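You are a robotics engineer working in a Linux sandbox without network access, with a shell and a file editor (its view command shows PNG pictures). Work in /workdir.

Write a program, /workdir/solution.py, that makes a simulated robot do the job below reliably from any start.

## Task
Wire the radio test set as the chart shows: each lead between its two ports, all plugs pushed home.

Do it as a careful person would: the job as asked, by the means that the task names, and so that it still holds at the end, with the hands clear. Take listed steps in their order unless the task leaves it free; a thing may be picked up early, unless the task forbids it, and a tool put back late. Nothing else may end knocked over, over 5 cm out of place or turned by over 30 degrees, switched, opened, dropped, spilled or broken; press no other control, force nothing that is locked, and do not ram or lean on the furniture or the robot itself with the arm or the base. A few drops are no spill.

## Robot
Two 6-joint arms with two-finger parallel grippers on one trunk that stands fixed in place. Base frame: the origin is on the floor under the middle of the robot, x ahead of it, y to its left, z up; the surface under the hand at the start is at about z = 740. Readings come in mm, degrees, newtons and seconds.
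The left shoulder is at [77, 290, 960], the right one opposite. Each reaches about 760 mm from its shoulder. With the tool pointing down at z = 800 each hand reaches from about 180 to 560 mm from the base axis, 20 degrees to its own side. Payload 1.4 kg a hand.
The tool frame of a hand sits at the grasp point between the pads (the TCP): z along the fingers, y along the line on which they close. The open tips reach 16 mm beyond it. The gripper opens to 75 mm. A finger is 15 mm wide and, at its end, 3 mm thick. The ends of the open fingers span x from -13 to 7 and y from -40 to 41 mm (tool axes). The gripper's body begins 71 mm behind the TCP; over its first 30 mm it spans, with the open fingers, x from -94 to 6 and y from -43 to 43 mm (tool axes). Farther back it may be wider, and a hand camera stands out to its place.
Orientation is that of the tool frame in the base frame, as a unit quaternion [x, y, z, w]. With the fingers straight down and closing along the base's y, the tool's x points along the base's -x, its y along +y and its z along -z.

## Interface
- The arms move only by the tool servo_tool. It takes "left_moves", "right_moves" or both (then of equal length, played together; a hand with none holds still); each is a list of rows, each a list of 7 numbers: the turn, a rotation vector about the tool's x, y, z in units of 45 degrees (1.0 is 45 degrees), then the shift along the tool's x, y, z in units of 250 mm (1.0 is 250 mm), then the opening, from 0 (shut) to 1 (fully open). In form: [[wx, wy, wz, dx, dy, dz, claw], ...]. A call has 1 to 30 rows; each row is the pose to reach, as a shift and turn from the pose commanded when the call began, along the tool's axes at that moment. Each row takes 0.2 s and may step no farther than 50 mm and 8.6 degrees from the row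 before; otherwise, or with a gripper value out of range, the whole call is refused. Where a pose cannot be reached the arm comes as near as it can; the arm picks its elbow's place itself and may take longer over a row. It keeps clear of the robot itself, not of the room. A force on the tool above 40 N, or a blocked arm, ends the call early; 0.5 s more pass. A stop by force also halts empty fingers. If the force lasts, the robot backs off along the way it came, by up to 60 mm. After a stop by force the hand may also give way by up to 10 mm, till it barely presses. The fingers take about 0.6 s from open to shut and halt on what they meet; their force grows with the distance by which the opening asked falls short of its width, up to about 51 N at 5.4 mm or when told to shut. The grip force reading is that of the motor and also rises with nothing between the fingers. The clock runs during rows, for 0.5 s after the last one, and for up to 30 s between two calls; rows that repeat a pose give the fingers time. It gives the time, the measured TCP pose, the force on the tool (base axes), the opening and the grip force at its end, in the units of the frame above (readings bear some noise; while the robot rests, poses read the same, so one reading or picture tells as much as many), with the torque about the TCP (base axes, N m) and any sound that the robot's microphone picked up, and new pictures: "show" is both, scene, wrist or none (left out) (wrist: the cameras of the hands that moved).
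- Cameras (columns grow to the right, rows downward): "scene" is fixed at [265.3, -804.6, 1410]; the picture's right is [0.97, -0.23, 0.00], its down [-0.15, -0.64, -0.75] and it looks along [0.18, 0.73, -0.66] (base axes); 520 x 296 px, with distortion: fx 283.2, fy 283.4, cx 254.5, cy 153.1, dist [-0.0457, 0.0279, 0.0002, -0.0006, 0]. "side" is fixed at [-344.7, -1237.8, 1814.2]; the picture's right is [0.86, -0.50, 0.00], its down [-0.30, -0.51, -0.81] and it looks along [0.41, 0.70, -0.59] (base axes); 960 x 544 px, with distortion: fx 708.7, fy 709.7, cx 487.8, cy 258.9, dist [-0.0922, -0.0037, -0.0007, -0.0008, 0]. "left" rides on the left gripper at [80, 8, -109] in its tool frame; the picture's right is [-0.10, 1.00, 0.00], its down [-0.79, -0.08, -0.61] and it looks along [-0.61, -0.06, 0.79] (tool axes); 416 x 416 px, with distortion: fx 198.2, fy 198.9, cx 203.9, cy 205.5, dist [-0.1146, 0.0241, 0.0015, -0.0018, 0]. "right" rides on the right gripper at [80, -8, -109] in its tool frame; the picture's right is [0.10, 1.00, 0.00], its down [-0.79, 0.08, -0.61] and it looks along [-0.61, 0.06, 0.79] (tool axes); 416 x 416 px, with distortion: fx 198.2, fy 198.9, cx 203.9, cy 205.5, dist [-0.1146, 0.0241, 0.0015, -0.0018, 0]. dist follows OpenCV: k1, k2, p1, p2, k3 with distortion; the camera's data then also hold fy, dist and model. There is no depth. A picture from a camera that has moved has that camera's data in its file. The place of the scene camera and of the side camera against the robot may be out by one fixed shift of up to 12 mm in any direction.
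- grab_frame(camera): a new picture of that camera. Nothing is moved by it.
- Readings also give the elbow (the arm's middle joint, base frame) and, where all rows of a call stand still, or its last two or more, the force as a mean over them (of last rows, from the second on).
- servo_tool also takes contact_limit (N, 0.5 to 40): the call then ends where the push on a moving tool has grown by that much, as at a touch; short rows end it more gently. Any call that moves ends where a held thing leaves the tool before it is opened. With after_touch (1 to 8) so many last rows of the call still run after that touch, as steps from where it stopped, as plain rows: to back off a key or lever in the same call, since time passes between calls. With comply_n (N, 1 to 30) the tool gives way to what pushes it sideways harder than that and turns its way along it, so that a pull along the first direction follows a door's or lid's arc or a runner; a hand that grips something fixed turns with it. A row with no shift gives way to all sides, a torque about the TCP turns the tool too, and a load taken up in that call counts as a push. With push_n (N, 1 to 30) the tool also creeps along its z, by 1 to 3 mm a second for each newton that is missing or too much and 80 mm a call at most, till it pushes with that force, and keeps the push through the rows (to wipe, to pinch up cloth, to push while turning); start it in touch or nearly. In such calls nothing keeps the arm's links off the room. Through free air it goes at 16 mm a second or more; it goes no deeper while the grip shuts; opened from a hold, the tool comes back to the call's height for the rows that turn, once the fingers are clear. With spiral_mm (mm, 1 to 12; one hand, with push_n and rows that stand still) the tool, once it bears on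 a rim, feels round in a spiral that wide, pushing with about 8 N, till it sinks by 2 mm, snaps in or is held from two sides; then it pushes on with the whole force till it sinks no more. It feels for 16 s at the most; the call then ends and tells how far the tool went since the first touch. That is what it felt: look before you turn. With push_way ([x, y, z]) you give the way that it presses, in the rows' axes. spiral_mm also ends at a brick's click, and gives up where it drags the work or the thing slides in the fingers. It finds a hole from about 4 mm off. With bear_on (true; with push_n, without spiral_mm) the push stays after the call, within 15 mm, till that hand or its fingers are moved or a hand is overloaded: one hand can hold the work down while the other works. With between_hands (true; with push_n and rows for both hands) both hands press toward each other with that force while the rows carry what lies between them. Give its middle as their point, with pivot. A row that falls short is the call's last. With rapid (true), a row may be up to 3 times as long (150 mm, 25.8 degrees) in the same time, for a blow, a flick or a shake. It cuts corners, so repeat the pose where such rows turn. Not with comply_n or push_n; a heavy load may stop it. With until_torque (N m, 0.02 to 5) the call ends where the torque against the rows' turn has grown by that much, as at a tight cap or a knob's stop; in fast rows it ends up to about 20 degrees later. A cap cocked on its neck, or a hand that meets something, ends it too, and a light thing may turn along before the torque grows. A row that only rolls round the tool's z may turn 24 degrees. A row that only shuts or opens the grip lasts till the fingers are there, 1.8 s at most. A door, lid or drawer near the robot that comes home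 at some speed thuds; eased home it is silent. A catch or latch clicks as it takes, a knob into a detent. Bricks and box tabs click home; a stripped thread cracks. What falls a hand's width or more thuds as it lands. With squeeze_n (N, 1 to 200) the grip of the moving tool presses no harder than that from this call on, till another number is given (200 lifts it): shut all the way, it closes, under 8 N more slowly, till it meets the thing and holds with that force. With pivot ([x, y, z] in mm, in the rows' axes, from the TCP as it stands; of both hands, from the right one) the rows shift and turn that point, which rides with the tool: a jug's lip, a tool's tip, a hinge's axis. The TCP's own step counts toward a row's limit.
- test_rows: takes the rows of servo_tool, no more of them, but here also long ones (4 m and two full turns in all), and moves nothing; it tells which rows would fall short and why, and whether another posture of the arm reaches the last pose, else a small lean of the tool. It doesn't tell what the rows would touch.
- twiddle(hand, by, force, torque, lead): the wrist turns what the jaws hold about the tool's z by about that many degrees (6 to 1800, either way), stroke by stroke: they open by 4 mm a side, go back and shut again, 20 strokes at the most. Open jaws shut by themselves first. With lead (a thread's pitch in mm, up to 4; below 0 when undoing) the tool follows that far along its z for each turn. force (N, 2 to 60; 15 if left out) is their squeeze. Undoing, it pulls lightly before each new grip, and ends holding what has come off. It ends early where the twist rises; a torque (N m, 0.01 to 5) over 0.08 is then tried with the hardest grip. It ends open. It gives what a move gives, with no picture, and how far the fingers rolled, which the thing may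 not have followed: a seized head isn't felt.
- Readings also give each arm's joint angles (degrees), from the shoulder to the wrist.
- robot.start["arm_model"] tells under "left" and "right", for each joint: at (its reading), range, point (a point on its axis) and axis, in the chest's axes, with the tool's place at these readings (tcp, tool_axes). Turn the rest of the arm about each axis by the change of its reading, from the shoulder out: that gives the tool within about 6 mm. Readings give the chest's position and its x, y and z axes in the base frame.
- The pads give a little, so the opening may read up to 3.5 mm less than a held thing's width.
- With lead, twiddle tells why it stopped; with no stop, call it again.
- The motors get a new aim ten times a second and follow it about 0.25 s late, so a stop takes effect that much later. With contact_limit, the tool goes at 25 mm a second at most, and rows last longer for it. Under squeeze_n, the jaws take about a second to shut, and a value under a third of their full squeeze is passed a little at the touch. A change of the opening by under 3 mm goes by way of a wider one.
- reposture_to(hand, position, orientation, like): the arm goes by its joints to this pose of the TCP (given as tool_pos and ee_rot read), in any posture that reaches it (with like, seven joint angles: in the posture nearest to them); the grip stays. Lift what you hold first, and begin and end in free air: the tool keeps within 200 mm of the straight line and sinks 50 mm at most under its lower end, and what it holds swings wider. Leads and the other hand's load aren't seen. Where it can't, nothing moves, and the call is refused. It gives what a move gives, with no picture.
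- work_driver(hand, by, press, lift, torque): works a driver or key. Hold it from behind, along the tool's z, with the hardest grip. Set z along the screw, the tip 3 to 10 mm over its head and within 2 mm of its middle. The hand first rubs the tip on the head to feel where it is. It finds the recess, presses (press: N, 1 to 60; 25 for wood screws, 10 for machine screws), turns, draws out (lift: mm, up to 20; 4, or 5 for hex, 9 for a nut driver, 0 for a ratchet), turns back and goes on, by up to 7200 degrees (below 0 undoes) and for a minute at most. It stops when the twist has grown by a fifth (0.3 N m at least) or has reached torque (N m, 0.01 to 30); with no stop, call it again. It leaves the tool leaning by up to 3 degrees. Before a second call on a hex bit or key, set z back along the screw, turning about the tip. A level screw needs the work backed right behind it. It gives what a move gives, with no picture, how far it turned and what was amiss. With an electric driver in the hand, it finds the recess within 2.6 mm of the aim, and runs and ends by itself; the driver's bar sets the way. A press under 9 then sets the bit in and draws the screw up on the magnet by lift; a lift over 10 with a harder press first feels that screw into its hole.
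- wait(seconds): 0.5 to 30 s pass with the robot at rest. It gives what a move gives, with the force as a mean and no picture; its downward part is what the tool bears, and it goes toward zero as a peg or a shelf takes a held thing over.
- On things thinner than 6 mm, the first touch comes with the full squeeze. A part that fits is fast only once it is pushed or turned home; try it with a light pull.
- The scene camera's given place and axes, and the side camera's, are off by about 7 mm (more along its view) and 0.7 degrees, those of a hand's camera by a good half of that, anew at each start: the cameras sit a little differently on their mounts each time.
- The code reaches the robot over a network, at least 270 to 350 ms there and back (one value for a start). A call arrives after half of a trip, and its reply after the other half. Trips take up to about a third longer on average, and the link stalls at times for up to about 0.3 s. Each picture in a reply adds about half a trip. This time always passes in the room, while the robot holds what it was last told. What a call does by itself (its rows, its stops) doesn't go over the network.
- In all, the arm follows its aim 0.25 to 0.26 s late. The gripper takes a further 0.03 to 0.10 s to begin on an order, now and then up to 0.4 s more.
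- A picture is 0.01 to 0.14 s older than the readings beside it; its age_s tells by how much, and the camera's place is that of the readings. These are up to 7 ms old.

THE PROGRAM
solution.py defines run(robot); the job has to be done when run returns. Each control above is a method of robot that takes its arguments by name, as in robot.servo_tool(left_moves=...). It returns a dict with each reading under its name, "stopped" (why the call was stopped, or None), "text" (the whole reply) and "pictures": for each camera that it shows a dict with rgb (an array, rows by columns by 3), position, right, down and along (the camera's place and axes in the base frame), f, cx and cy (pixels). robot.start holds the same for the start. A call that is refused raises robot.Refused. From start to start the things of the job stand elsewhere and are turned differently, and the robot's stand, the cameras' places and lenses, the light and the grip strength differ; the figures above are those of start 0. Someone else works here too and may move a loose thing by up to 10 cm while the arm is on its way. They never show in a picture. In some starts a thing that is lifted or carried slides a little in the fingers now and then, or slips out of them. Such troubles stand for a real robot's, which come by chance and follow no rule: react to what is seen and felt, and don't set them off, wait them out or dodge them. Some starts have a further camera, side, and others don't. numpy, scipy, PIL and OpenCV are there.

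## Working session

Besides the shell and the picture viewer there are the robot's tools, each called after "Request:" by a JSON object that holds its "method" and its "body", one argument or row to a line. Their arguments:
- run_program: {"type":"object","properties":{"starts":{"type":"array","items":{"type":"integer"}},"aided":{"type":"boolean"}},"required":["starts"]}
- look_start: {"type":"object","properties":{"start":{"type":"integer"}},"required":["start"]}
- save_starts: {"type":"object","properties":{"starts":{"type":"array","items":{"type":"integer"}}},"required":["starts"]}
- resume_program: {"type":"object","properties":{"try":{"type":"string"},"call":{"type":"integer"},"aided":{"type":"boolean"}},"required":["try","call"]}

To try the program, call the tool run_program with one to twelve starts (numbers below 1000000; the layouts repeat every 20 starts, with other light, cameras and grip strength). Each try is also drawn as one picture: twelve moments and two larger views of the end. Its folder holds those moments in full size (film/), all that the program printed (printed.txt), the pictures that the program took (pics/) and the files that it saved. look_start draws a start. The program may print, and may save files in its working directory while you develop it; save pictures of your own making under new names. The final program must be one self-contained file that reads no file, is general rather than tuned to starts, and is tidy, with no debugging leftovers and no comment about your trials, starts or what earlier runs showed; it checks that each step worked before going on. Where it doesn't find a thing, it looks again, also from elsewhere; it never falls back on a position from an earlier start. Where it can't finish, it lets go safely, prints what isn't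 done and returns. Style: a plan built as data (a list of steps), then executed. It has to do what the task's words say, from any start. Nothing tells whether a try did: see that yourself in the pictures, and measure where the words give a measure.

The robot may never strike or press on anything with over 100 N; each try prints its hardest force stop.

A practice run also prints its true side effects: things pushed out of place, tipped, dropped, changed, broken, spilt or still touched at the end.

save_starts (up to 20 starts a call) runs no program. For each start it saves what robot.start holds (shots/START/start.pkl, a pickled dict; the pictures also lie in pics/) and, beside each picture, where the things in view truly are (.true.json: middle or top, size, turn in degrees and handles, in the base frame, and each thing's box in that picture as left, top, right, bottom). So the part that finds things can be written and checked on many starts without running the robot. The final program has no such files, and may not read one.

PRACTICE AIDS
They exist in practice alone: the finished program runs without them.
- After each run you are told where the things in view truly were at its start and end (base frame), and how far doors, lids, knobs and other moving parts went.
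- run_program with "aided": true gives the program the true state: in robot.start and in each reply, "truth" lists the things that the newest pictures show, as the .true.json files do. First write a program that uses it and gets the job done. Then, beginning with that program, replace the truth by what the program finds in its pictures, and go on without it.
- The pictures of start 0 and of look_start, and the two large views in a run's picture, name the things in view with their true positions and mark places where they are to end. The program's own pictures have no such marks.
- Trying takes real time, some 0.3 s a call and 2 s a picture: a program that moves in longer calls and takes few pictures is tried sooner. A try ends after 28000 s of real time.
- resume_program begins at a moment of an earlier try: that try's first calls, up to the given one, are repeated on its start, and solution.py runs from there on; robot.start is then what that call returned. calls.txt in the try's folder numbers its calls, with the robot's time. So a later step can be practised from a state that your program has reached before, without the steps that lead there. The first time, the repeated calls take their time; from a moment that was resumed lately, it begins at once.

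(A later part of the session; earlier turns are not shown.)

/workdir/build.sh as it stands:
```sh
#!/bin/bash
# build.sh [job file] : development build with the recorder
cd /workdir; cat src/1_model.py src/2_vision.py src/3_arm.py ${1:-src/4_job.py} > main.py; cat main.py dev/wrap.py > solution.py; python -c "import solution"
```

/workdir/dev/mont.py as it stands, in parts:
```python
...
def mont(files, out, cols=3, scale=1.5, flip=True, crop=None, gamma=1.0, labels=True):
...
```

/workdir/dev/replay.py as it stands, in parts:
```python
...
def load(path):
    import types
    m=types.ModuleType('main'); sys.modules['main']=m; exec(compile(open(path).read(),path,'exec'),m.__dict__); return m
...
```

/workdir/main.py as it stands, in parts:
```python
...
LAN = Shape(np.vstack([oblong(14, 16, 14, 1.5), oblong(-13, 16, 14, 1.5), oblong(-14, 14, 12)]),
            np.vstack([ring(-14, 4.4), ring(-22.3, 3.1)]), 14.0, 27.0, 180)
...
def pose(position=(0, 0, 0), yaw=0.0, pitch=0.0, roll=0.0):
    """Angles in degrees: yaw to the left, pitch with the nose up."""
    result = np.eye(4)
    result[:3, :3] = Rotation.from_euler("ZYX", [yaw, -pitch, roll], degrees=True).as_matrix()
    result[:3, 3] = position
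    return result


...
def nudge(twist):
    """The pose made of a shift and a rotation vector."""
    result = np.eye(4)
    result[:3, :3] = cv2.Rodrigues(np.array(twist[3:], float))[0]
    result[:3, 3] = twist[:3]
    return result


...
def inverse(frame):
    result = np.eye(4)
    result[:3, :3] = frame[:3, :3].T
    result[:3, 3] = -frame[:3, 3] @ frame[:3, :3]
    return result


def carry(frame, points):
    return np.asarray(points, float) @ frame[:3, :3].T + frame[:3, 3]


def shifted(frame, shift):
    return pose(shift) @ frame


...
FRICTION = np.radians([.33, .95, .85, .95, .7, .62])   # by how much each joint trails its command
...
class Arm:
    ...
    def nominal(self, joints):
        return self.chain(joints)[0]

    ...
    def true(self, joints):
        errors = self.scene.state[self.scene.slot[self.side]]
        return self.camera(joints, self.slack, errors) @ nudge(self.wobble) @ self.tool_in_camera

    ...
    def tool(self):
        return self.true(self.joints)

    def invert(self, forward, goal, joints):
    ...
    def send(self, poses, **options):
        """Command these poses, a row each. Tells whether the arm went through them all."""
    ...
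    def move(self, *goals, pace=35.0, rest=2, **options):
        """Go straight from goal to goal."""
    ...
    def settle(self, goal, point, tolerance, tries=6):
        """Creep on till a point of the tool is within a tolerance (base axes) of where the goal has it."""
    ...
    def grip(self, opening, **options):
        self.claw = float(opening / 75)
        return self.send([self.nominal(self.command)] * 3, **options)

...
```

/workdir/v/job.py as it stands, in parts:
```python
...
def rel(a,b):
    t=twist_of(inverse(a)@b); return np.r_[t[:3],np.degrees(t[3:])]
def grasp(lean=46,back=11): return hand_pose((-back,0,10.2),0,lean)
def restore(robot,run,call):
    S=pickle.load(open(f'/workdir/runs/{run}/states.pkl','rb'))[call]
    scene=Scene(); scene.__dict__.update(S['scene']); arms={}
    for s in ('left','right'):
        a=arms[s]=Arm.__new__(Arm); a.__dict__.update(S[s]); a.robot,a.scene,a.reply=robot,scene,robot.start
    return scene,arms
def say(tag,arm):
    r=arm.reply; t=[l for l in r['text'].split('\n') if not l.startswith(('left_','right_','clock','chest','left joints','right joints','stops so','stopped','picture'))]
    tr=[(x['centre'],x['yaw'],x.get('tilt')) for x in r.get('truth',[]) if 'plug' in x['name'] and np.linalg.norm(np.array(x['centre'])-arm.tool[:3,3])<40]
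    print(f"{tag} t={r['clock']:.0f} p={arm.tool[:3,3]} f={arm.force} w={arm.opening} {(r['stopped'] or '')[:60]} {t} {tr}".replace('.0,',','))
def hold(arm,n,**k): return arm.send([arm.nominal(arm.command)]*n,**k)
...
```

```bash
cd /workdir; cat src/3_arm.py
```

```text
# ------------------------------------------------------------------ where things and hands really are

JOINTS = [0, 1, 3, 4, 5, 6]
# An arm's errors, usual value and spread: joint zeros, sag under gravity and gear play (rad),
# the hand against its wrist and the arm's foot against the floor (mm and rad).
ERROR_USUAL = np.r_[np.zeros(6), np.radians([.3, .3, 2.5, .8]), np.radians([-.13, -.11, -.05]),
                    np.zeros(6), 0, 0, -3, np.radians([.2, -1.1])]
ERROR_SPREAD = np.r_[np.radians([1, 1, 1, 2.5, 2, 1.5]), np.radians([.7, .5, 1, 1]), np.radians([.05] * 3),
                     6, 3, 8, np.radians([1, 1, 2]), 12, 4, 5, np.radians([.4, .5])]
WOBBLE = np.r_[.5, .5, .35, np.radians([.15] * 3)]    # what these leave unexplained in one picture


class Scene:
    """A running estimate of the two arms' errors and the three units' places."""

    def __init__(self):
        n = len(ERROR_USUAL)
        self.slot = {"left": slice(0, n), "right": slice(n, 2 * n)}
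        self.slot.update({name: slice(2 * n + 3 * k, 2 * n + 3 * k + 3) for k, name in enumerate(UNITS)})
        self.state = np.r_[ERROR_USUAL, ERROR_USUAL, np.zeros(9)]
        self.knowledge = np.diag(np.r_[ERROR_SPREAD, ERROR_SPREAD, [30, 30, 5] * 3] ** -2.0)
        self.found = []

    def face(self, name):
        return face_pose(self.state[self.slot[name]])

    def port(self, port):
        name, label = port
        return self.face(name) @ pose((0, UNITS[name].offset(label), PORT_HEIGHT))

    def room(self, points):
        """How far points lie in front of the row of units."""
        room = np.full(len(points), 1000.0)
        for name in self.found:
            local = carry(inverse(self.face(name)), points)
            room = np.minimum(room, np.maximum(-local[:, 0], np.abs(local[:, 1]) - UNITS[name].width / 2))
        return room

    def on_mat(self, points):
        return (self.room(points) > 3) & (points[:, 0] > 150) & (points[:, 0] < 720)

    def explain(self, view, marks, noise):
        """The state, its certainty and the hand's wobble that go best with these marks."""
        arm, n = view.arm, len(self.state)
        start = np.r_[self.state, np.zeros(6)]
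        prior = np.diag(np.r_[np.zeros(n), WOBBLE ** -2.0])
        prior[:n, :n] = self.knowledge
        names = np.array([name for name, _, _ in marks])
        points, seen = (np.array([mark[k] for mark in marks]) for k in (1, 2))
        own = self.slot[arm.side]
        state = start.copy()
        for tolerance in (30, 3, 1, .6):
            def camera_at(errors):
                return arm.camera(view.joints, view.slack, errors) @ nudge(state[n:])

            camera = camera_at(state[own])
            _, by_error = slopes(lambda e: twist_of(inverse(camera) @ camera_at(e)), state[own], ERROR_SPREAD / 1e3)
            slope, misses = np.zeros((len(marks), 2, n + 6)), np.zeros((len(marks), 2))
            for name in set(names):
                mine, slot = names == name, self.slot[name]
                pixels, by = slopes(lambda v: view.project(carry(face_pose(v[6:]), points[mine]), camera @ nudge(v[:6])),
                                    np.r_[np.zeros(6), state[slot]], np.r_[TWIST_STEP, .01, .01, .01])
                misses[mine] = seen[mine] - pixels
                slope[mine, :, own], slope[mine, :, slot], slope[mine, :, n:] = \
                    by[..., :6] @ by_error, by[..., 6:], by[..., :6]
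            weight = np.repeat(1 / (1 + (misses ** 2).sum(1) / (4 * noise * tolerance) ** 2) ** 2, 2) / noise ** 2
            slope = slope.reshape(-1, n + 6)
            knowledge = prior + (slope.T * weight) @ slope
            state += np.linalg.solve(knowledge, (slope.T * weight) @ misses.ravel() + prior @ (start - state))
        view.pose = camera_at(state[own])
        view.agreeing = int((np.linalg.norm(misses, axis=1) < 3 * noise).sum())
        knowledge = knowledge[:n, :n] - knowledge[:n, n:] @ np.linalg.solve(knowledge[n:, n:], knowledge[n:, :n])
        return state[:n], knowledge, state[n:]

    def expected(self, name):
        """Where a unit's face should be, going by what has been found."""
        known = name if name in self.found else self.found[0]
        return self.face(known) @ pose((0, UNITS[name].beside - UNITS[known].beside, 0))

    def search(self, view, name, widely):
        """Look for a unit all over the picture or about its place in the row."""
        if widely:
            xs, y, span = range(400, 660, 14), UNITS[name].beside - 20, 220
        else:
            x, y, _ = self.expected(name)[:3, 3]
            xs, span = x + np.arange(-42, 43, 14), 46
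            ends = view.project(carry(self.expected(name), [(0, -70, 42), (0, 70, 42)]))
            if not view.inside(ends, 5).all() or np.linalg.norm(ends[0] - ends[1]) < 75:
                return
        tilts = [0] if view.arm.placed else np.arange(-7.5, 8, 2.5)
        match, place, marks = search_face(view, name, xs, y, span, tilts)
        if match < (.8 if widely else .65):
            return
        before = self.state.copy(), self.knowledge, list(self.found)
        if name not in self.found:
            self.state[self.slot[name]] = place
            self.found.append(name)
        self.state, self.knowledge, _ = self.explain(view, marks, 2.5)
        if len(find_marks(view, name, self.face(name), 7)) >= len(UNITS[name].ports) + 1:
            view.arm.placed = True
        else:
            self.state, self.knowledge, self.found = before
            view.arm.predict(view)

    def learn(self, view, reaches):
        """Set the view's pose right by the lettering in it, and keep what that teaches."""
        learnt = None
        for reach in reaches:
            marks = [mark for name in self.found for mark in find_marks(view, name, self.face(name), reach)]
            if len(marks) >= 2:
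                learnt = self.explain(view, marks, .25)
        if view.agreeing >= 2:
            self.state, self.knowledge, view.arm.wobble = learnt
        else:
            view.arm.predict(view)


# ------------------------------------------------------------------ the arms

FRICTION = np.radians([.33, .95, .85, .95, .7, .62])   # by how much each joint trails its command
GEAR_PLAY = np.radians(.12)


class Arm:
    """One arm. Goals and the tool's pose are true ones; joints and commands are as it reads them."""

    def __init__(self, robot, side, scene):
        self.robot, self.side, self.scene = robot, side, scene
        start = robot.start
        model = start["arm_model"][side]
        chest = pose(start["chest position"])
        chest[:3, :3] = Rotation.from_matrix(np.array(start["chest axes"]).T).as_matrix()
        self.points = carry(chest, np.array(model["point"])[JOINTS])
        self.axes = np.array(model["axis"])[JOINTS] @ chest[:3, :3].T
        self.axes /= np.linalg.norm(self.axes, axis=1, keepdims=True)
        self.limits = np.radians(model["range"])[JOINTS]
        self.joints = self.home = np.radians(model["at"])[JOINTS]
        self.home_tool = self.read_pose(start)
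        self.mount = inverse(self.home_tool) @ camera_pose(start["pictures"][side])
        self.tool_in_camera = inverse(self.mount)
        self.command = self.home
        self.slack = np.zeros(6)
        self.wobble = np.zeros(6)
        self.placed = False
        self.claw = 1.0
        self.read(start)

    def read_pose(self, reply):
        result = pose(reply[f"{self.side}_tool_pos"])
        result[:3, :3] = Rotation.from_quat(reply[f"{self.side}_ee_rot"]).as_matrix()
        return result

    def read(self, reply):
        picture = reply.get("pictures", {}).get(self.side)
        tool = camera_pose(picture) @ inverse(self.mount) if picture else self.read_pose(reply)
        joints = self.invert(self.nominal, tool, np.radians(reply[f"{self.side}_joint angles"])[JOINTS])
        self.slack = np.clip(self.slack + (joints - self.joints) / GEAR_PLAY, -1, 1)
        self.joints = joints
        self.opening = reply[f"{self.side}_grip_width"]
        self.force = np.array(reply.get(f"{self.side}_mean force", reply[f"{self.side}_wrist_force"]))

    # -- kinematics

    def chain(self, joints):
        """The tool's pose as the arm reckons it, and each joint's axis and a point on it."""
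        frame, axes, points = np.eye(4), [], []
        for axis, point, angle in zip(self.axes, self.points, joints - self.home):
            axes.append(frame[:3, :3] @ axis)
            points.append(carry(frame, point))
            turn = nudge(np.r_[0, 0, 0, axis * angle])
            turn[:3, 3] = point - turn[:3, :3] @ point
            frame = frame @ turn
        return frame @ self.home_tool, np.array(axes), np.array(points)

    def nominal(self, joints):
        return self.chain(joints)[0]

    def camera(self, joints, slack, errors):
        zeros, sag, play, hand, foot = np.split(errors, [6, 10, 13, 19])
        tool, axes, points = self.chain(joints)
        weight = carry(tool, (-45, 0, -150))
        loads = np.array([(weight + points[2] + points[3]) / 3, (weight + points[3]) / 2, weight, weight])
        arms = loads - points[1:5]
        true = joints + zeros
        true[1:5] += sag * (arms[:, 0] * axes[1:5, 1] - arms[:, 1] * axes[1:5, 0]) / 300
        true[[0, 4, 5]] += play * slack[[0, 4, 5]]
        stand = pose(self.points[0]) @ nudge(np.r_[foot, 0]) @ pose(-self.points[0])
        return stand @ self.nominal(true) @ nudge(hand) @ self.mount

    def true(self, joints):
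        errors = self.scene.state[self.scene.slot[self.side]]
        return self.camera(joints, self.slack, errors) @ nudge(self.wobble) @ self.tool_in_camera

    @property
    def tool(self):
        return self.true(self.joints)

    def invert(self, forward, goal, joints):
        for _ in range(30):
            tool = forward(joints)
            miss = np.r_[goal[:3, 3] - tool[:3, 3], twist_of(goal @ inverse(tool))[3:]]
            if np.abs(miss / TWIST_STEP).max() < 1:
                break
            _, axes, points = self.chain(joints)
            slope = np.c_[np.cross(axes, tool[:3, 3] - points) / 300, axes].T
            step = np.linalg.solve(slope.T @ slope + 1e-4 * np.eye(6), slope.T @ (miss / [300, 300, 300, 1, 1, 1]))
            joints = joints + step * min(1, .5 / np.abs(step).max())
        return joints

    def margin(self, goal):
        """How many degrees the joints keep from their limits at a goal; below 0 it is out of reach."""
        joints = self.invert(self.true, goal, self.home)
        if gap(self.true(joints), goal) > 1:
            return -100.0
        limits = self.limits + np.radians([[0, 0], [0, 0], [18, 0], [0, 0], [0, 0], [0, 0]])
        return np.degrees(min((joints - limits[:, 0]).min(), (limits[:, 1] - joints).min()))

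    # -- motion

    def send(self, poses, **options):
        """Command these poses, a row each. Tells whether the arm went through them all."""
        origin = inverse(self.nominal(self.command))
        rows = [twist_of(origin @ each) for each in poses]
        rows = [[*map(float, np.r_[row[3:] / np.radians(45), row[:3] / 250]), self.claw] for row in rows]
        self.reply = self.robot.servo_tool(**{f"{self.side}_moves": rows}, **options)
        self.read(self.reply)
        whole = not self.reply["stopped"] and "out of reach" not in self.reply["text"]
        if whole and "push_n" not in options:
            self.command = self.invert(self.nominal, poses[-1], self.joints)
        else:
            self.command = self.joints
        return whole

    def line(self, start, end, pace, turn=7.0):
        """Poses along the straight way, slowing towards its end."""
        twist = twist_of(inverse(start) @ end)
        count = max(np.linalg.norm(twist[:3]) / pace, np.degrees(np.linalg.norm(twist[3:])) / turn, .01)
        count = int(np.ceil(count))
        return [start @ nudge(twist * (k + 1) / count) for k in range(count)]

    def aim(self, goal, before):
        """The command that brings the arm to a goal from these joint angles, against its friction."""
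        joints = self.invert(self.true, goal, before)
        return joints, joints + FRICTION * np.clip((joints - before) / np.radians(.3), -1, 1)

    def move(self, *goals, pace=35.0, rest=2, **options):
        """Go straight from goal to goal."""
        poses, joints = [self.nominal(self.command)], self.joints
        for goal in goals:
            joints, command = self.aim(goal, joints)
            poses += self.line(poses[-1], self.nominal(command), pace)
        poses = poses[1:] + poses[-1:] * rest
        while len(poses) > 30:
            if not self.send(poses[:25]):
                return False
            poses = poses[25:]
        return self.send(poses, **options)

    def settle(self, goal, point, tolerance, tries=6):
        """Creep on till a point of the tool is within a tolerance (base axes) of where the goal has it."""
        for _ in range(tries):
            miss = carry(goal, point) - carry(self.tool, point)
            tilt = np.degrees(np.linalg.norm(twist_of(inverse(goal) @ self.tool)[3:]))
            if (np.abs(miss) < tolerance).all() and tilt < 1.5:
                return True
            change = self.invert(self.true, goal, self.joints) - self.joints
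            way = np.sign(change) * (np.abs(change) > np.radians(.06))
            lead = (self.command - self.joints) * way
            lead = np.where(lead > .6 * FRICTION, lead, .8 * FRICTION)
            command = np.where(way, self.joints + change + lead * way, self.command)
            poses = self.line(self.nominal(self.command), self.nominal(command), 10)
            if not self.send(poses + poses[-1:] * 2):
                break
        return False

    def grip(self, opening, **options):
        self.claw = float(opening / 75)
        return self.send([self.nominal(self.command)] * 3, **options)

    def picture(self):
        self.send([self.nominal(self.command)], show="wrist")
        view = View(self.reply["pictures"][self.side])
        view.arm, view.joints, view.slack, view.opening = self, self.joints, self.slack, self.opening
        return view

    def predict(self, view):
        """Give a view the pose that the readings lead one to expect."""
        self.wobble = np.zeros(6)
        view.pose = self.camera(view.joints, view.slack, self.scene.state[self.scene.slot[self.side]])
        view.mark_hand(self.tool_in_camera, view.opening)
        view.agreeing = 0

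    def look(self):
        """A picture with its true pose."""
        view = self.picture()
        self.predict(view)
        self.scene.learn(view, (5,))
        return view
```

```bash
cd /workdir; cat dev/x1.py; cat dev/xhead.py; cat dev/x3.py; cat dev/wrap.py; cat dev/replay.py; cat mont.py
```

```text
np.set_printoptions(precision=1,suppress=True,linewidth=200)
def rel(a,b):
    t=twist_of(inverse(a)@b); return np.r_[t[:3],np.degrees(t[3:])]
def grasp(lean=46,back=11): return hand_pose((-back,0,10.2),0,lean)
def say(tag,arm):
    r=arm.reply; t=[l for l in r['text'].split('\n') if l.split(':')[0].split(' ')[0] not in ('clock','chest') and not l.startswith(('left_','right_'))]
    print(f"  {tag} t={r['clock']:.0f} f={arm.force} w={arm.opening} {r['stopped']} {t}")
def survey(scene,arms):
    plugs={c:[] for c in CHART}
    for side,sg in (('left',1),('right',-1)):
        arm=arms[side]; other=arms['right' if sg>0 else 'left']
        other.move(hand_pose((300,-sg*420,980)))
        views=[]
        for y,yaw in ((170,0),(350,-15),(10,10)):
            arm.move(hand_pose((375,sg*y-20,850),sg*yaw,40),rest=4); views.append(arm.picture())
        arm.tool_in_camera=find_tool(views,arm.tool_in_camera,arm.opening)
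        for v in views:
            arm.predict(v)
            for n in UNITS:
                if not arm.placed or n not in scene.found: scene.search(v,n,not scene.found)
            if arm.placed: scene.learn(v,(7,4))
            print(side,v.agreeing,scene.found,scene.state[-9:])
        x,y,_=scene.face('switch')[:3,3]
        for d in (80,330):
            arm.move(hand_pose((x-130,y+sg*d,890),0,12),rest=3); v=arm.look(); print(v.agreeing)
            for c in CHART:
                for p,fit in find_plugs(v,c,scene.on_mat):
                    if fit>.5 and all(gap(p,q)>20 for q in plugs[c]): plugs[c].append(p); print(c,round(fit,2),p[:3,3],round(heading(p)))
    return plugs
def pick(arm,c,plug):
    arm.claw=32/75
    arm.move(shifted(plug@grasp(),(-15,0,80)),shifted(plug@grasp(),(-10,0,40)),rest=4)
    for up in (22,0):
        v=arm.look(); p,fit=fit_plug(v,c,plug,ON_MAT,14); print('  look',v.agreeing,round(fit,2),rel(plug,p),p[:3,3]); plug=pose(p[:3,3],heading(p))
        goal=shifted(plug@grasp(),(0,0,up)); arm.move(goal,pace=12); print('  moved',rel(plug,pose(arm.tool[:3,3]-goal[:3,3]+plug[:3,3]))[:3]); say('mv',arm)
        ok=arm.settle(goal,(0,0,10),(1.5,1.5,1)); print('  settled',ok,arm.tool[:3,3]-goal[:3,3]); say('st',arm)
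    v=arm.look(); p,fit=fit_plug(v,c,plug,ON_MAT,4,held=True); print('  at grasp',v.agreeing,round(fit,2),rel(plug,p))
    held=inverse(arm.tool)@p
    arm.grip(0); say('shut',arm)
    arm.move(shifted(goal,(-10,0,30)),pace=15); say('lift',arm)
    return in_hand(arm,arm.look(),c,inverse(grasp()))
def in_hand(arm,v,c,held):
    tool=v.pose@arm.tool_in_camera
    best=max((fit_plug(v,c,tool@held@pose(roll=r),(4,1,3,8,5,1.5),5,True) for r in ((0,30) if SHAPES[c] is HEX else (0,))),key=lambda x:x[1])
    new=inverse(tool)@best[0]; print('  in hand',v.agreeing,round(best[1],2),rel(inverse(grasp()),new))
    return new
def insert(arm,c,held,port,mode,off):
    sh=SHAPES[c]; scene=arm.scene
    def goal(d,o=(0,0)):
        h=held@pose(roll=-np.degrees(twist_of(grasp()@held)[3])) if sh is HEX else held
        return scene.port(port)@pose((d-sh.tip,*o))@inverse(h)
    def tip(): return rel(scene.port(port),arm.tool@held@pose((sh.tip,0,0)))
    arm.move(shifted(arm.tool,(0,0,20)),shifted(goal(-50),(0,0,20)),goal(-22),pace=25,rest=4); say('carry',arm); print('  tip',tip())
    held=in_hand(arm,arm.look(),c,held); print('  tip',tip())
    arm.move(goal(-5,off),pace=8); print('  tip',tip())
    for i in range(2):
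        t=arm.reply['clock']; ok=arm.settle(goal(-4,off),carry(held,(sh.tip,0,0)),(1.5,.5,.5)); print('  settled',ok,round(arm.reply['clock']-t),tip())
        held=in_hand(arm,arm.look(),c,held); print('  tip',tip())
    way=[float(x) for x in scene.port(port)[:3,0]@arm.tool[:3,:3]]
    if mode=='plain':
        for d in (0,3,6,9,12,15,18):
            arm.move(goal(d,off),pace=2); say(f'push{d}',arm); print('  tip',tip())
            if arm.force[0]<-18: break
    elif mode=='push':
        arm.send([arm.nominal(arm.command)]*10,push_n=10,push_way=way); say('push',arm); print('  tip',tip())
        arm.send([arm.nominal(arm.command)]*10,push_n=20,push_way=way); say('push',arm); print('  tip',tip())
    else:
        arm.send([arm.nominal(arm.command)]*10,push_n=20,push_way=way,spiral_mm=4); say('spiral',arm); print('  tip',tip())
    held=in_hand(arm,arm.look(),c,held); print('  tip',tip())
    arm.grip(30); say('open',arm); print('  tip',tip())
    arm.move(shifted(arm.tool,(-25,0,35)),pace=15); v=arm.look()
    p,fit=fit_plug(v,c,scene.port(port)@pose((-sh.shoulder,0,0)),(4,1,1,30,3,3),6); print('  seated',v.agreeing,round(fit,2),rel(scene.port(port),p))
def run(robot):
    scene=Scene(); arms={s:Arm(robot,s,scene) for s in ('left','right')}
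    plugs=survey(scene,arms)
    arms['right'].move(hand_pose((300,-420,980)))
    arm=arms['left']
    for c,k,mode,off in (('yellow',0,'plain',(0,0)),('red',0,'plain',(0,0)),('blue',0,'spiral',(2,1.5))):
        print(c,k,mode)
        p=sorted(plugs[c],key=lambda p:-p[1,3])[k]
        held=pick(arm,c,p)
        insert(arm,c,held,CHART[c][k],mode,off)
        arm.move(shifted(arm.tool,(-20,0,40)))
import pickle
np.set_printoptions(precision=1,suppress=True,linewidth=200)
def rel(a,b):
    t=twist_of(inverse(a)@b); return np.r_[t[:3],np.degrees(t[3:])]
def grasp(lean=46,back=11): return hand_pose((-back,0,10.2),0,lean)
def restore(robot,run,call):
    S=pickle.load(open(f'/workdir/runs/{run}/states.pkl','rb'))[call]
    scene=Scene(); scene.__dict__.update(S['scene']); arms={}
    for s in ('left','right'):
        a=arms[s]=Arm.__new__(Arm); a.__dict__.update(S[s]); a.robot,a.scene,a.reply=robot,scene,robot.start
    return scene,arms
def say(tag,arm):
    r=arm.reply; t=[l for l in r['text'].split('\n') if not l.startswith(('left_','right_','clock','chest','left joints','right joints','stops so','stopped','picture'))]
    tr=[(x['centre'],x['yaw'],x.get('tilt')) for x in r.get('truth',[]) if 'plug' in x['name'] and np.linalg.norm(np.array(x['centre'])-arm.tool[:3,3])<40]
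    print(f"{tag} t={r['clock']:.0f} p={arm.tool[:3,3]} f={arm.force} w={arm.opening} {(r['stopped'] or '')[:60]} {t} {tr}".replace('.0,',','))
def hold(arm,n,**k): return arm.send([arm.nominal(arm.command)]*n,**k)
def run(robot):
    scene,arms=restore(robot,'005_start0',46); arm=arms['left']
    port=scene.port(('analyser','LAN')); sh=LAN
    held=inverse(grasp())@nudge([-4,-.1,-.3,0,0,0])
    def goal(d,o=(0,0),up=0): return port@pose((d,*o),0,up)@pose((-sh.tip,0,0))@inverse(held)
    def tip(): return rel(port,arm.tool@held@pose((sh.tip,0,0)))
    for off in ((0,3),):
        arm.move(goal(-12,off,4),pace=5); arm.move(goal(-5,off,4),pace=3); arm.settle(goal(-2,off,4),carry(held,(sh.tip,0,0)),(1.5,.7,1),3); say(f'at {off} {tip()}',arm)
        q0=arm.invert(arm.true,goal(-2,off,4),arm.joints); q1=arm.invert(arm.true,goal(8,(off[0],off[1]-4),3),q0)
        way=np.sign(q1-q0); lead=np.where((arm.command-arm.joints)*way>.4*FRICTION,arm.command-arm.joints,way*FRICTION*.8)
        print(np.degrees(q1-q0),np.degrees(lead))
        for d in range(0,34,2):
            q=arm.invert(arm.true,goal(d,(off[0],off[1]-min(d+2,10)*.4),max(0,4-d*.2)),q0)
            arm.send([arm.nominal(q+lead)]*2); say(f'd {d} {tip()} e{np.degrees(arm.command-arm.joints)[1:4]}',arm)
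            if arm.force[0]<-22 or arm.reply['stopped']: break
        arm.grip(30); say('open',arm); hold(arm,1,show='wrist'); say('pic',arm)


# ---- development only: record every call
import pickle as _pickle, time as _time
_run = run
class _Recorder:
    def __init__(s, robot):
        s.robot, s.start, s.Refused, s.log = robot, robot.start, robot.Refused, []
    def __getattr__(s, name):
        def call(**kw):
            t=_time.time()
            try: r = getattr(s.robot, name)(**kw)
            except s.Refused as e:
                s.log.append((name, kw, ('refused', str(e)),0)); raise
            s.log.append((name, kw, r,_time.time()-t)); return r
        return call
def run(robot):
    rec = _Recorder(robot); t=_time.time()
    try: open('main.py','w').write(open('/workdir/main.py').read())
    except Exception as e: print(e)
    try: _run(rec)
    finally:
        _pickle.dump((dict(robot.start), rec.log), open('log.pkl', 'wb'))
        print('calls',len(rec.log),'pics',sum(len(e[2].get('pictures',())) for e in rec.log if isinstance(e[2],dict)),'real',round(_time.time()-t),'in calls',round(sum(e[3] for e in rec.log)))
"""replay a recorded try with a given build; hooks may be set by the caller"""
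import pickle,sys,numpy as np
class End(BaseException): pass
class Replay:
    class Refused(Exception): pass
    def __init__(s,run,strict=False):
        s.start,s.log=pickle.load(open(f'/workdir/runs/{run}/log.pkl','rb')); s.k=0; s.strict=strict; s.last=s.start
    def __getattr__(s,name):
        def call(**kw):
            if s.k>=len(s.log): raise End('log ended')
            n,k,r,_=s.log[s.k]; s.k+=1
            if n!=name or set(k)!=set(kw): raise End(f'diverged at call {s.k}: {name} {list(kw)} vs {n} {list(k)}')
            if isinstance(r,tuple): raise s.Refused(r[1])
            s.last=r; return r
        return call
def load(path):
    import types
    m=types.ModuleType('main'); sys.modules['main']=m; exec(compile(open(path).read(),path,'exec'),m.__dict__); return m
def states(run,calls=None,quiet=True,src=None):
    """replay; snapshots of scene and arms just before the call after each given one; all views"""
    import copy,io,contextlib
    m=load(src or f'/workdir/runs/{run}/main.py'); rb=Replay(run); arms={}; out={}; views={}
    init=m.Arm.__init__
    def new(s,*a): init(s,*a); arms[s.side]=s
    m.Arm.__init__=new
    vinit=m.View.__init__
    def vnew(s,*a,**k): vinit(s,*a,**k); views[rb.k]=s
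    m.View.__init__=vnew
    def snap():
        sc=arms['left'].scene
        return copy.deepcopy(dict(scene={k:v for k,v in sc.__dict__.items()},**{k:{a:b for a,b in v.__dict__.items() if a not in('robot','scene','reply')} for k,v in arms.items()}))
    class Spy:
        start=rb.start; Refused=rb.Refused
        def __getattr__(s,name):
            def call(**kw):
                if calls is None or rb.k in calls: out[rb.k]=snap()
                if calls and rb.k>=max(calls): raise End('done')
                return getattr(rb,name)(**kw)
            return call
    with contextlib.redirect_stdout(io.StringIO() if quiet else sys.stdout):
        try: m.run(Spy())
        except End as e: why=str(e)
        else: why='ran'
    print('replay:',why)
    return m,rb,arms,out,views
import cv2, sys, numpy as np
def mont(files, out, cols=3, scale=1.5, flip=True, crop=None, gamma=1.0, labels=True):
    ims=[]
    for f in files:
        im=cv2.imread(f) if isinstance(f,str) else f
        if flip: im=im[::-1,::-1]
        if crop: im=im[crop[1]:crop[3],crop[0]:crop[2]]
        if gamma!=1: im=(255*(im/255.)**gamma).astype(np.uint8)
        im=cv2.resize(np.ascontiguousarray(im),None,fx=scale,fy=scale,interpolation=cv2.INTER_CUBIC)
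        if labels and isinstance(f,str): cv2.putText(im,f.split('/')[-1][:-4],(5,18),0,0.55,(255,0,255),2)
        ims.append(im)
    while len(ims)%cols: ims.append(np.zeros_like(ims[0]))
    cv2.imwrite(out,np.vstack([np.hstack(ims[i:i+cols]) for i in range(0,len(ims),cols)]))
```

```bash
cd /workdir; ls runs/007_start0 runs/007_start0/* runs/005_start0/pics | head -100; cat runs/007_start0/printed.txt | cut -c1-260; ls shots shots/0
```

```text
runs/007_start0/calls.txt
runs/007_start0/film.png
runs/007_start0/log.pkl
runs/007_start0/main.py
runs/007_start0/printed.txt
runs/007_start0/solution.py

runs/005_start0/pics:
000_left.json
000_left.png
000_right.json
000_right.png
000_scene.json
000_scene.png
000_side.json
000_side.png
004_left.json
004_left.png
006_left.json
006_left.png
009_left.json
009_left.png
013_left.json
013_left.png
016_left.json
016_left.png
020_right.json
020_right.png
022_right.json
022_right.png
025_right.json
025_right.png
028_right.json
028_right.png
030_right.json
030_right.png
035_left.json
035_left.png
040_left.json
040_left.png
042_left.json
042_left.png
046_left.json
046_left.png
049_left.json
049_left.png
056_left.json
056_left.png
062_left.json
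062_left.png
072_left.json
072_left.png
076_left.json
076_left.png
080_left.json
080_left.png
088_left.json
088_left.png
090_left.json
090_left.png
094_left.json
094_left.png
096_left.json
096_left.png
106_left.json
106_left.png
107_left.json
107_left.png
116_left.json
116_left.png
120_left.json
120_left.png
123_left.json
123_left.png
128_left.json
128_left.png
137_left.json
137_left.png
140_left.json
140_left.png
143_left.json
143_left.png
152_left.json
152_left.png
159_left.json
159_left.png
162_left.json
162_left.png
165_left.json
165_left.png

runs/007_start0:
calls.txt
film
film.png
log.pkl
main.py
pics
printed.txt
solution.py
at (0, 3) [-2.3  0.2  2.7 -0.1 -3.8 -0.1] t=106 p=[443.6 340.1 782. ] f=[-1.9 -0.   1.1] w=14.4  [] [([451, 345, 773.0], -90, 94)]
[ 0.3  1.8 -3.3  2.5  0.3  0.1] [ 0.3  0.8 -0.7  0.6  0.8  0.5]
d 0 [-1.1  1.4  1.2  0.  -3.7  0.3] e[ 0.7 -0.7  0.2] t=108 p=[444.9 341.  780.5] f=[-2.1  0.9  1.1] w=14.4  [] [([452, 346, 771.0], -90, 94)]
d 2 [-0.4  1.4  1.1  0.1 -3.7  0.4] e[ 0.9 -1.4  1.1] t=109 p=[445.6 340.9 780.4] f=[-2.   0.   0.7] w=14.4  [] [([453, 346, 771.0], -90, 94)]
d 4 [ 1.8  1.7  0.2 -0.  -2.9  0.4] e[ 1.  -1.   0.2] t=110 p=[447.9 341.3 780. ] f=[-3.  -0.3  0.3] w=14.4  [] [([455, 346, 770.0], -90, 93)]
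d 6 [ 4.6  0.5 -1.  -0.  -2.6  0.3] e[ 0.8 -1.   0.6] t=111 p=[450.7 340.  779. ] f=[-4.   0.4  2.9] w=14.4  [] [([457, 345, 769.0], -90, 93)]
d 8 [ 5.9  0.5 -1.2 -0.  -2.2  0.3] e[ 1.  -1.1  0.4] t=113 p=[452.1 340.  779. ] f=[-4.9  1.4  4.5] w=14.4  [] [([458, 345, 769.0], -90, 92)]
d 10 [ 6.3  0.6 -1.3 -0.  -1.9  0.3] e[ 1.2 -1.6  0.9] t=114 p=[452.5 340.2 779.1] f=[-6.9  0.   5.1] w=14.4  [] [([459, 345, 769.0], -90, 92)]
d 12 [ 8.6  0.8 -1.3 -0.2 -1.3  0.3] e[ 1.2 -1.3  0.3] t=115 p=[454.9 340.4 779.4] f=[-5.4  0.1  5.2] w=14.4  [] [([461, 345, 769.0], -90, 91)]
d 14 [ 9.2  0.5 -1.5 -0.2 -0.9  0.3] e[ 1.3 -1.7  0.6] t=117 p=[455.6 340.1 779.4] f=[-8.3 -0.5  6.9] w=14.4  [] [([462, 345, 770.0], -90, 91)]
d 16 [10.3  0.5 -1.5 -0.4 -0.3  0.4] e[ 1.5 -1.7  0.2] t=118 p=[456.8 340.1 779.9] f=[-9.6  0.7  8.4] w=14.4  [] [([463, 345, 770.0], -90, 90)]
d 18 [10.9  0.5 -1.7 -0.4  0.3  0.3] e[ 1.6 -1.8 -0. ] t=120 p=[457.6 340.1 780. ] f=[-11.3  -0.1  10.1] w=14.4  [] [([463, 345, 770.0], -90, 90)]
d 20 [11.6  0.4 -1.9 -0.3  0.9  0.7] e[ 1.8 -2.  -0.2] t=121 p=[458.3 339.8 780.1] f=[-13.8  -0.5   9.6] w=14.4  [] [([464, 345, 770.0], -90, 89)]
d 22 [11.8  0.5 -1.9 -0.4  0.9  0.8] e[ 2.  -2.4 -0. ] t=122 p=[458.5 339.8 780.1] f=[-16.6  -0.4   8.5] w=14.4  [] [([464, 345, 770.0], -90, 89)]
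d 24 [11.9  0.5 -2.  -0.4  0.9  0.8] e[ 2.3 -2.9  0.2] t=124 p=[458.6 339.8 780. ] f=[-20.8  -0.4   9.5] w=14.4  [] [([464, 345, 770.0], -90, 89)]
d 26 [12.   0.5 -2.1 -0.4  0.9  0.8] e[ 2.5 -3.4  0.5] t=125 p=[458.7 339.8 779.9] f=[-22.3  -0.6  10.1] w=14.4  [] [([464, 345, 770.0], -90, 89)]
open t=126 p=[458.4 341.4 780.1] f=[-20.1   2.2  11.2] w=29.3  [] [([464, 345, 770.0], -90, 89)]
pic t=128 p=[458.4 341.4 779.9] f=[-20.1   2.9  12.4] w=29.3  [] [([464, 345, 770.0], -90, 89)]
calls 19 pics 1 real 43 in calls 43
shots:
0
1
10
11
12
13
14
15
16
17
18
19
2
3
4
5
6
7
8
9

shots/0:
pics
start.pkl
```

View /workdir/start0/pics/000_side.png

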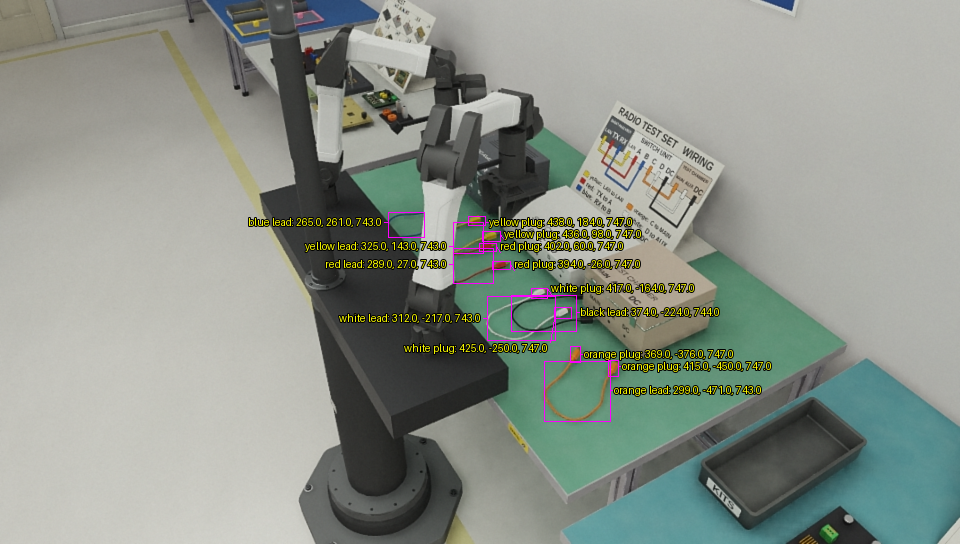

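```bash
cd /workdir; ls runs/007_start0/film runs/007_start0/pics; cat runs/007_start0/calls.txt | tail -5
```

```text
runs/007_start0/film:
00_99s.png
01_99s.png
02_105s.png
03_105s.png
04_111s.png
05_111s.png
06_118s.png
07_118s.png
08_125s.png
09_125s.png
10_128s.png
11_128s.png

runs/007_start0/pics:
064_left.json
064_left.png
087_left.json
087_left.png
61 122.2 s servo_tool
62 123.6 s servo_tool
63 124.8 s servo_tool
64 126.5 s servo_tool
65 127.6 s servo_tool
```

View /workdir/runs/007_start0/film.png

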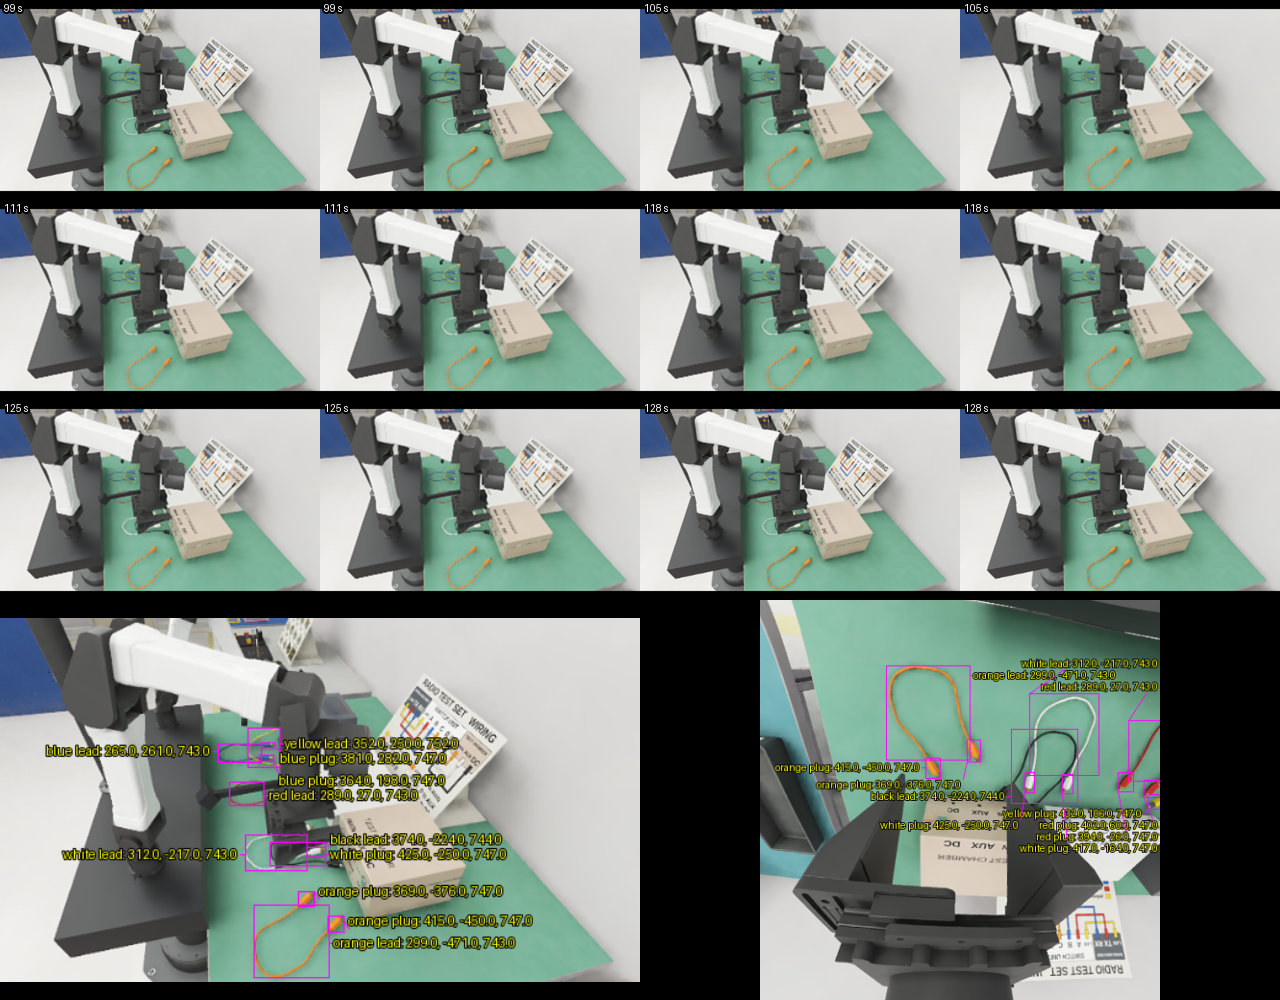

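```bash
cd /workdir; python -c "
from mont import mont
mont(['runs/007_start0/pics/064_left.png','runs/007_start0/pics/087_left.png'],'v/a.png',2,2.0,True,None,0.7)"
```

```text
(no output)
```

View /workdir/v/a.png

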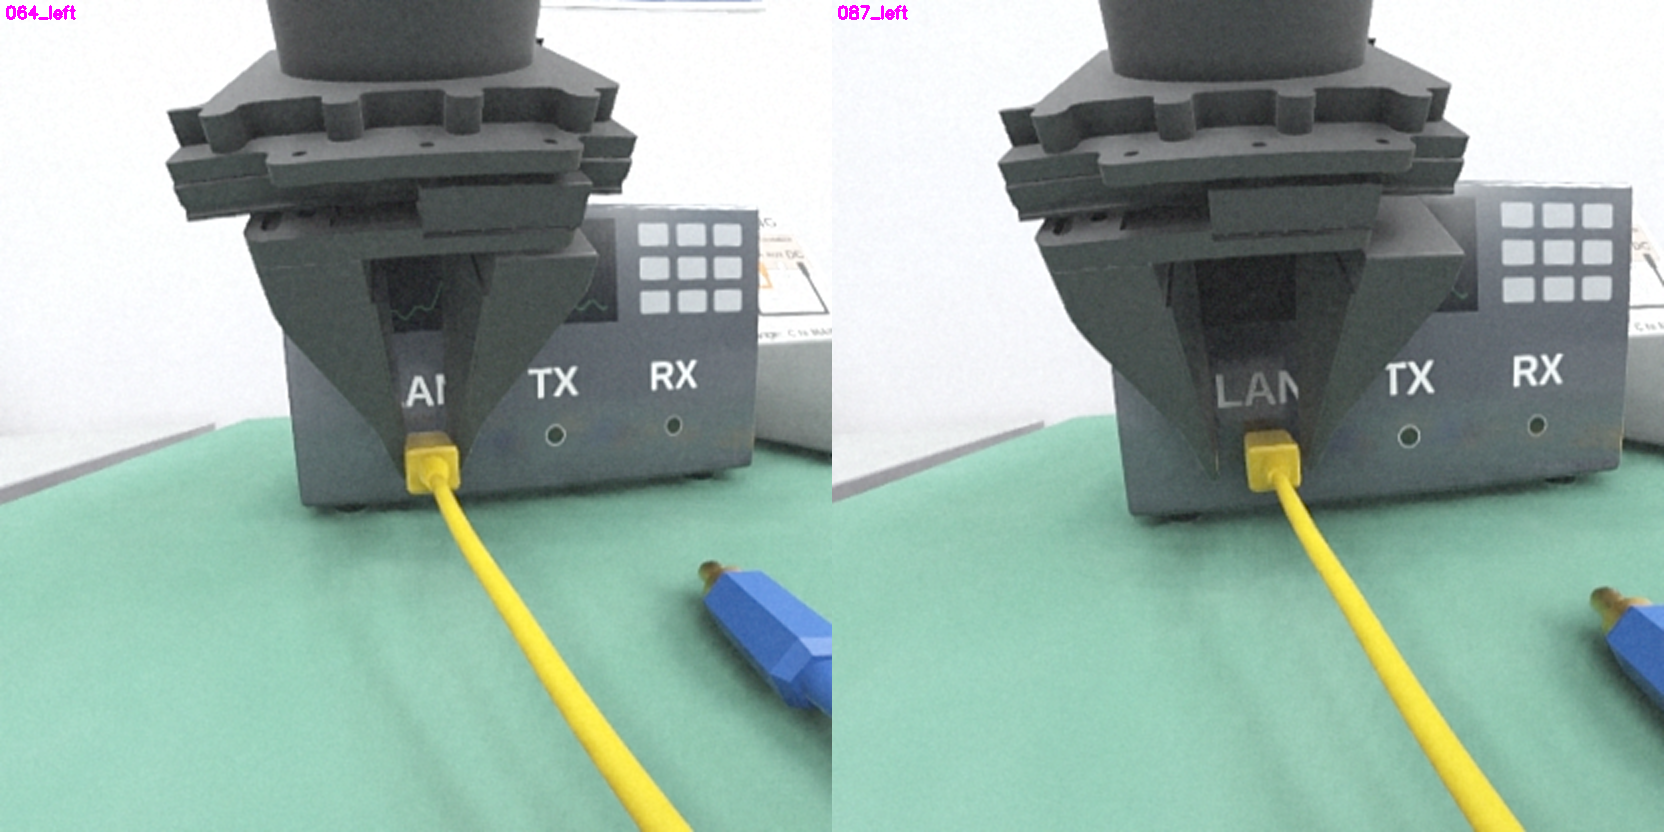

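```bash
cd /workdir; cat > dev/x4.py <<'E'
def run(robot):
    scene,arms=restore(robot,'005_start0',46); arm=arms['left']
    print(np.degrees(arm.limits).tolist())
    port=scene.port(('analyser','LAN')); sh=LAN
    held=inverse(grasp())@nudge([-4,-.1,-.3,0,0,0])
    def goal(d,o=(0,0),up=0): return port@pose((d,*o),0,up)@pose((-sh.tip,0,0))@inverse(held)
    def tip(): return rel(port,arm.tool@held@pose((sh.tip,0,0)))
    off=(0,3)
    arm.move(goal(-12,off,4),pace=5); arm.move(goal(-5,off,4),pace=3); arm.settle(goal(-2,off,4),carry(held,(sh.tip,0,0)),(1.5,.7,1),3); say(f'at {off} {tip()}',arm)
    q0=arm.invert(arm.true,goal(-2,off,4),arm.joints); q1=arm.invert(arm.true,goal(8,(off[0],off[1]-4),3),q0)
    way=np.sign(q1-q0); lead=np.where((arm.command-arm.joints)*way>.4*FRICTION,arm.command-arm.joints,way*FRICTION*.8)
    arm.send([arm.nominal(lead+arm.invert(arm.true,goal(d,(off[0],off[1]-min(d+2,10)*.4),max(0,4-d*.2)),q0)) for d in (0,2,4,6,8,10,12,14,14,14)]); say(f'in {tip()}',arm)
    arm.grip(26); say('open',arm)
    plug=arm.tool@held; plug=port@pose((rel(port,plug)[0],0,0))
    held=inverse(grasp(54,13))
    arm.move(shifted(plug@grasp(54,13),(-6,0,2)),pace=4); arm.move(plug@grasp(54,13),pace=3); arm.settle(plug@grasp(54,13),(0,0,10),(1.5,1,1),3); say(f'regrasp {tip()}',arm)
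    arm.grip(0); say('shut',arm)
    d0=tip()[0]; q0=arm.joints; q1=arm.invert(arm.true,goal(d0+10),q0); way=np.sign(q1-q0); lead=way*FRICTION*.8
    for d in np.arange(d0+2,d0+30,2):
        q=arm.invert(arm.true,goal(d),q0)
        arm.send([arm.nominal(q+lead)]*2); say(f'd {d:.0f} {tip()[[0,1,2,4]]}',arm)
        if arm.force[0]<-26 or arm.reply['stopped']: break
    hold(arm,1,show='wrist')
    for d in (16,12,8,5,2,-1,-4,-7,-10):
        q=arm.invert(arm.true,goal(d),q0)
        arm.send([arm.nominal(q)]*2); say(f'pull {d:.0f} {tip()[[0,1,2,4]]}',arm)
        if arm.force[0]>16 or arm.reply['stopped']: break
    arm.grip(30); say('open',arm); hold(arm,1,show='wrist'); say('pic',arm)
E
cat dev/xhead.py dev/x4.py > v/job.py; ./build.sh v/job.py
python - <<'E'
import pickle,json,glob,numpy as np
for s in range(20):
    T={}
    for f in glob.glob(f'/workdir/shots/{s}/pics/*.true.json'):
        d=json.load(open(f)); d=d if isinstance(d,list) else d.get('things',d)
        for x in d:
            if 'plug' in x['name']: T[(x['name'].split()[0],tuple(x['centre'][:2]))]=x['yaw']+90
    print(s,' '.join(f"{k[0][:3]}({k[1][0]:.0f},{k[1][1]:.0f},{(v+180)%360-180:.0f})" for k,v in sorted(T.items())))
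E
```

```text
0 blu(364,197,-11) blu(381,282,-11) ora(369,-376,32) ora(415,-450,32) red(394,-26,-6) red(402,60,-6) whi(417,-164,5) whi(425,-250,5) yel(436,98,-1) yel(438,184,-1)
1 blu(426,414,-33) blu(473,486,-33) ora(409,-340,30) ora(451,-415,30) red(377,29,13) red(403,-54,16) whi(378,-10,8) whi(382,-97,3) yel(429,225,13) yel(448,142,13)
2 blu(497,287,5) blu(505,201,5) ora(341,-487,-17) ora(367,-405,-17) red(423,-247,-5) red(424,-160,-1) whi(465,-208,1) whi(466,-294,1) yel(388,-29,-5) yel(396,56,-5)
3 blu(356,161,-16) blu(379,244,-16) ora(330,-455,29) ora(371,-531,29) red(380,-96,-3) red(418,0,-1) whi(349,-232,-30) whi(387,-156,-28) yel(416,35,-13) yel(436,119,-13)
4 blu(381,291,4) blu(386,205,4) ora(354,-545,-8) ora(366,-460,-8) red(412,-114,-2) red(415,-28,-2) whi(385,-177,24) whi(421,-255,24) yel(371,141,21) yel(402,61,21)
5 blu(301,223,32) blu(347,150,32) ora(435,-408,15) ora(456,-491,15) red(392,43,8) red(404,-42,8) whi(373,-189,-9) whi(387,-104,-9) yel(419,142,-7) yel(430,227,-7)
6 blu(359,216,0) blu(359,302,0) ora(362,-495,-20) ora(392,-414,-20) red(426,57,-19) red(454,139,-19) whi(364,-130,10) whi(379,-215,10) yel(319,161,33) yel(366,89,33)
7 blu(461,388,-17) blu(490,473,-12) ora(354,-305,33) ora(401,-377,33) red(480,74,-2) red(482,160,-2) whi(449,21,32) whi(499,-49,34) yel(456,264,-27) yel(495,341,-27)
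8 blu(441,258,9) blu(454,173,9) ora(356,-361,24) ora(391,-440,24) red(410,-73,-7) red(420,12,-7) whi(353,-140,22) whi(386,-220,22) yel(357,29,-4) yel(362,115,-4)
9 blu(444,278,30) blu(486,203,30) ora(499,-594,-1) ora(501,-508,-2) red(397,-10,18) red(423,-92,18) whi(451,-211,-24) whi(486,-132,-24) yel(414,56,-6) yel(424,141,-6)
10 blu(331,232,33) blu(377,157,32) ora(420,-517,-7) ora(430,-431,-7) red(453,12,21) red(484,-68,21) whi(415,-193,-6) whi(423,-107,-6) yel(477,202,11) yel(494,118,11)
11 blu(478,324,2) blu(481,238,2) ora(410,-509,-14) ora(431,-426,-14) red(429,-78,6) red(456,7,7) whi(403,-206,-24) whi(437,-127,-23) yel(444,57,19) yel(473,-26,17)
12 blu(348,337,20) blu(377,256,20) ora(323,-380,-25) ora(359,-302,-25) red(348,41,25) red(379,-39,23) whi(413,-182,-7) whi(419,-97,-6) yel(379,156,19) yel(408,75,19)
13 blu(374,335,-15) blu(397,418,-15) ora(376,-286,-12) ora(395,-201,-12) red(351,60,-15) red(378,137,-14) whi(354,-75,-26) whi(394,1,-28) yel(393,197,-16) yel(417,280,-16)
14 blu(393,318,-1) blu(394,404,-1) ora(443,-423,31) ora(486,-497,31) red(380,11,-18) red(406,93,-15) whi(349,-163,-35) whi(398,-93,-35) yel(410,218,14) yel(424,133,12)
15 blu(431,123,0) blu(433,201,3) ora(413,-561,-1) ora(415,-475,-1) red(408,-44,28) red(448,-120,28) whi(479,-201,13) whi(498,-284,10) yel(461,60,-21) yel(495,139,-23)
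16 blu(430,400,6) blu(439,314,6) ora(505,-427,29) ora(546,-502,29) red(452,-21,5) red(460,-106,4) whi(473,-144,-1) whi(479,-58,-2) yel(503,242,14) yel(526,159,14)
17 blu(333,286,18) blu(359,204,18) ora(417,-513,19) ora(444,-595,19) red(348,-16,25) red(382,-95,24) whi(357,-161,-5) whi(358,-251,-6) yel(397,42,23) yel(431,-37,23)
18 blu(396,232,-36) blu(447,301,-36) ora(366,-488,-8) ora(378,-403,-8) red(445,33,7) red(456,-52,7) whi(437,-94,6) whi(445,-179,6) yel(425,175,18) yel(453,93,18)
19 blu(393,247,33) blu(441,176,33) ora(485,-562,8) ora(496,-648,8) red(419,-90,12) red(436,-175,13) whi(438,-300,-11) whi(454,-215,-10) yel(441,14,-3) yel(445,100,-4)
```

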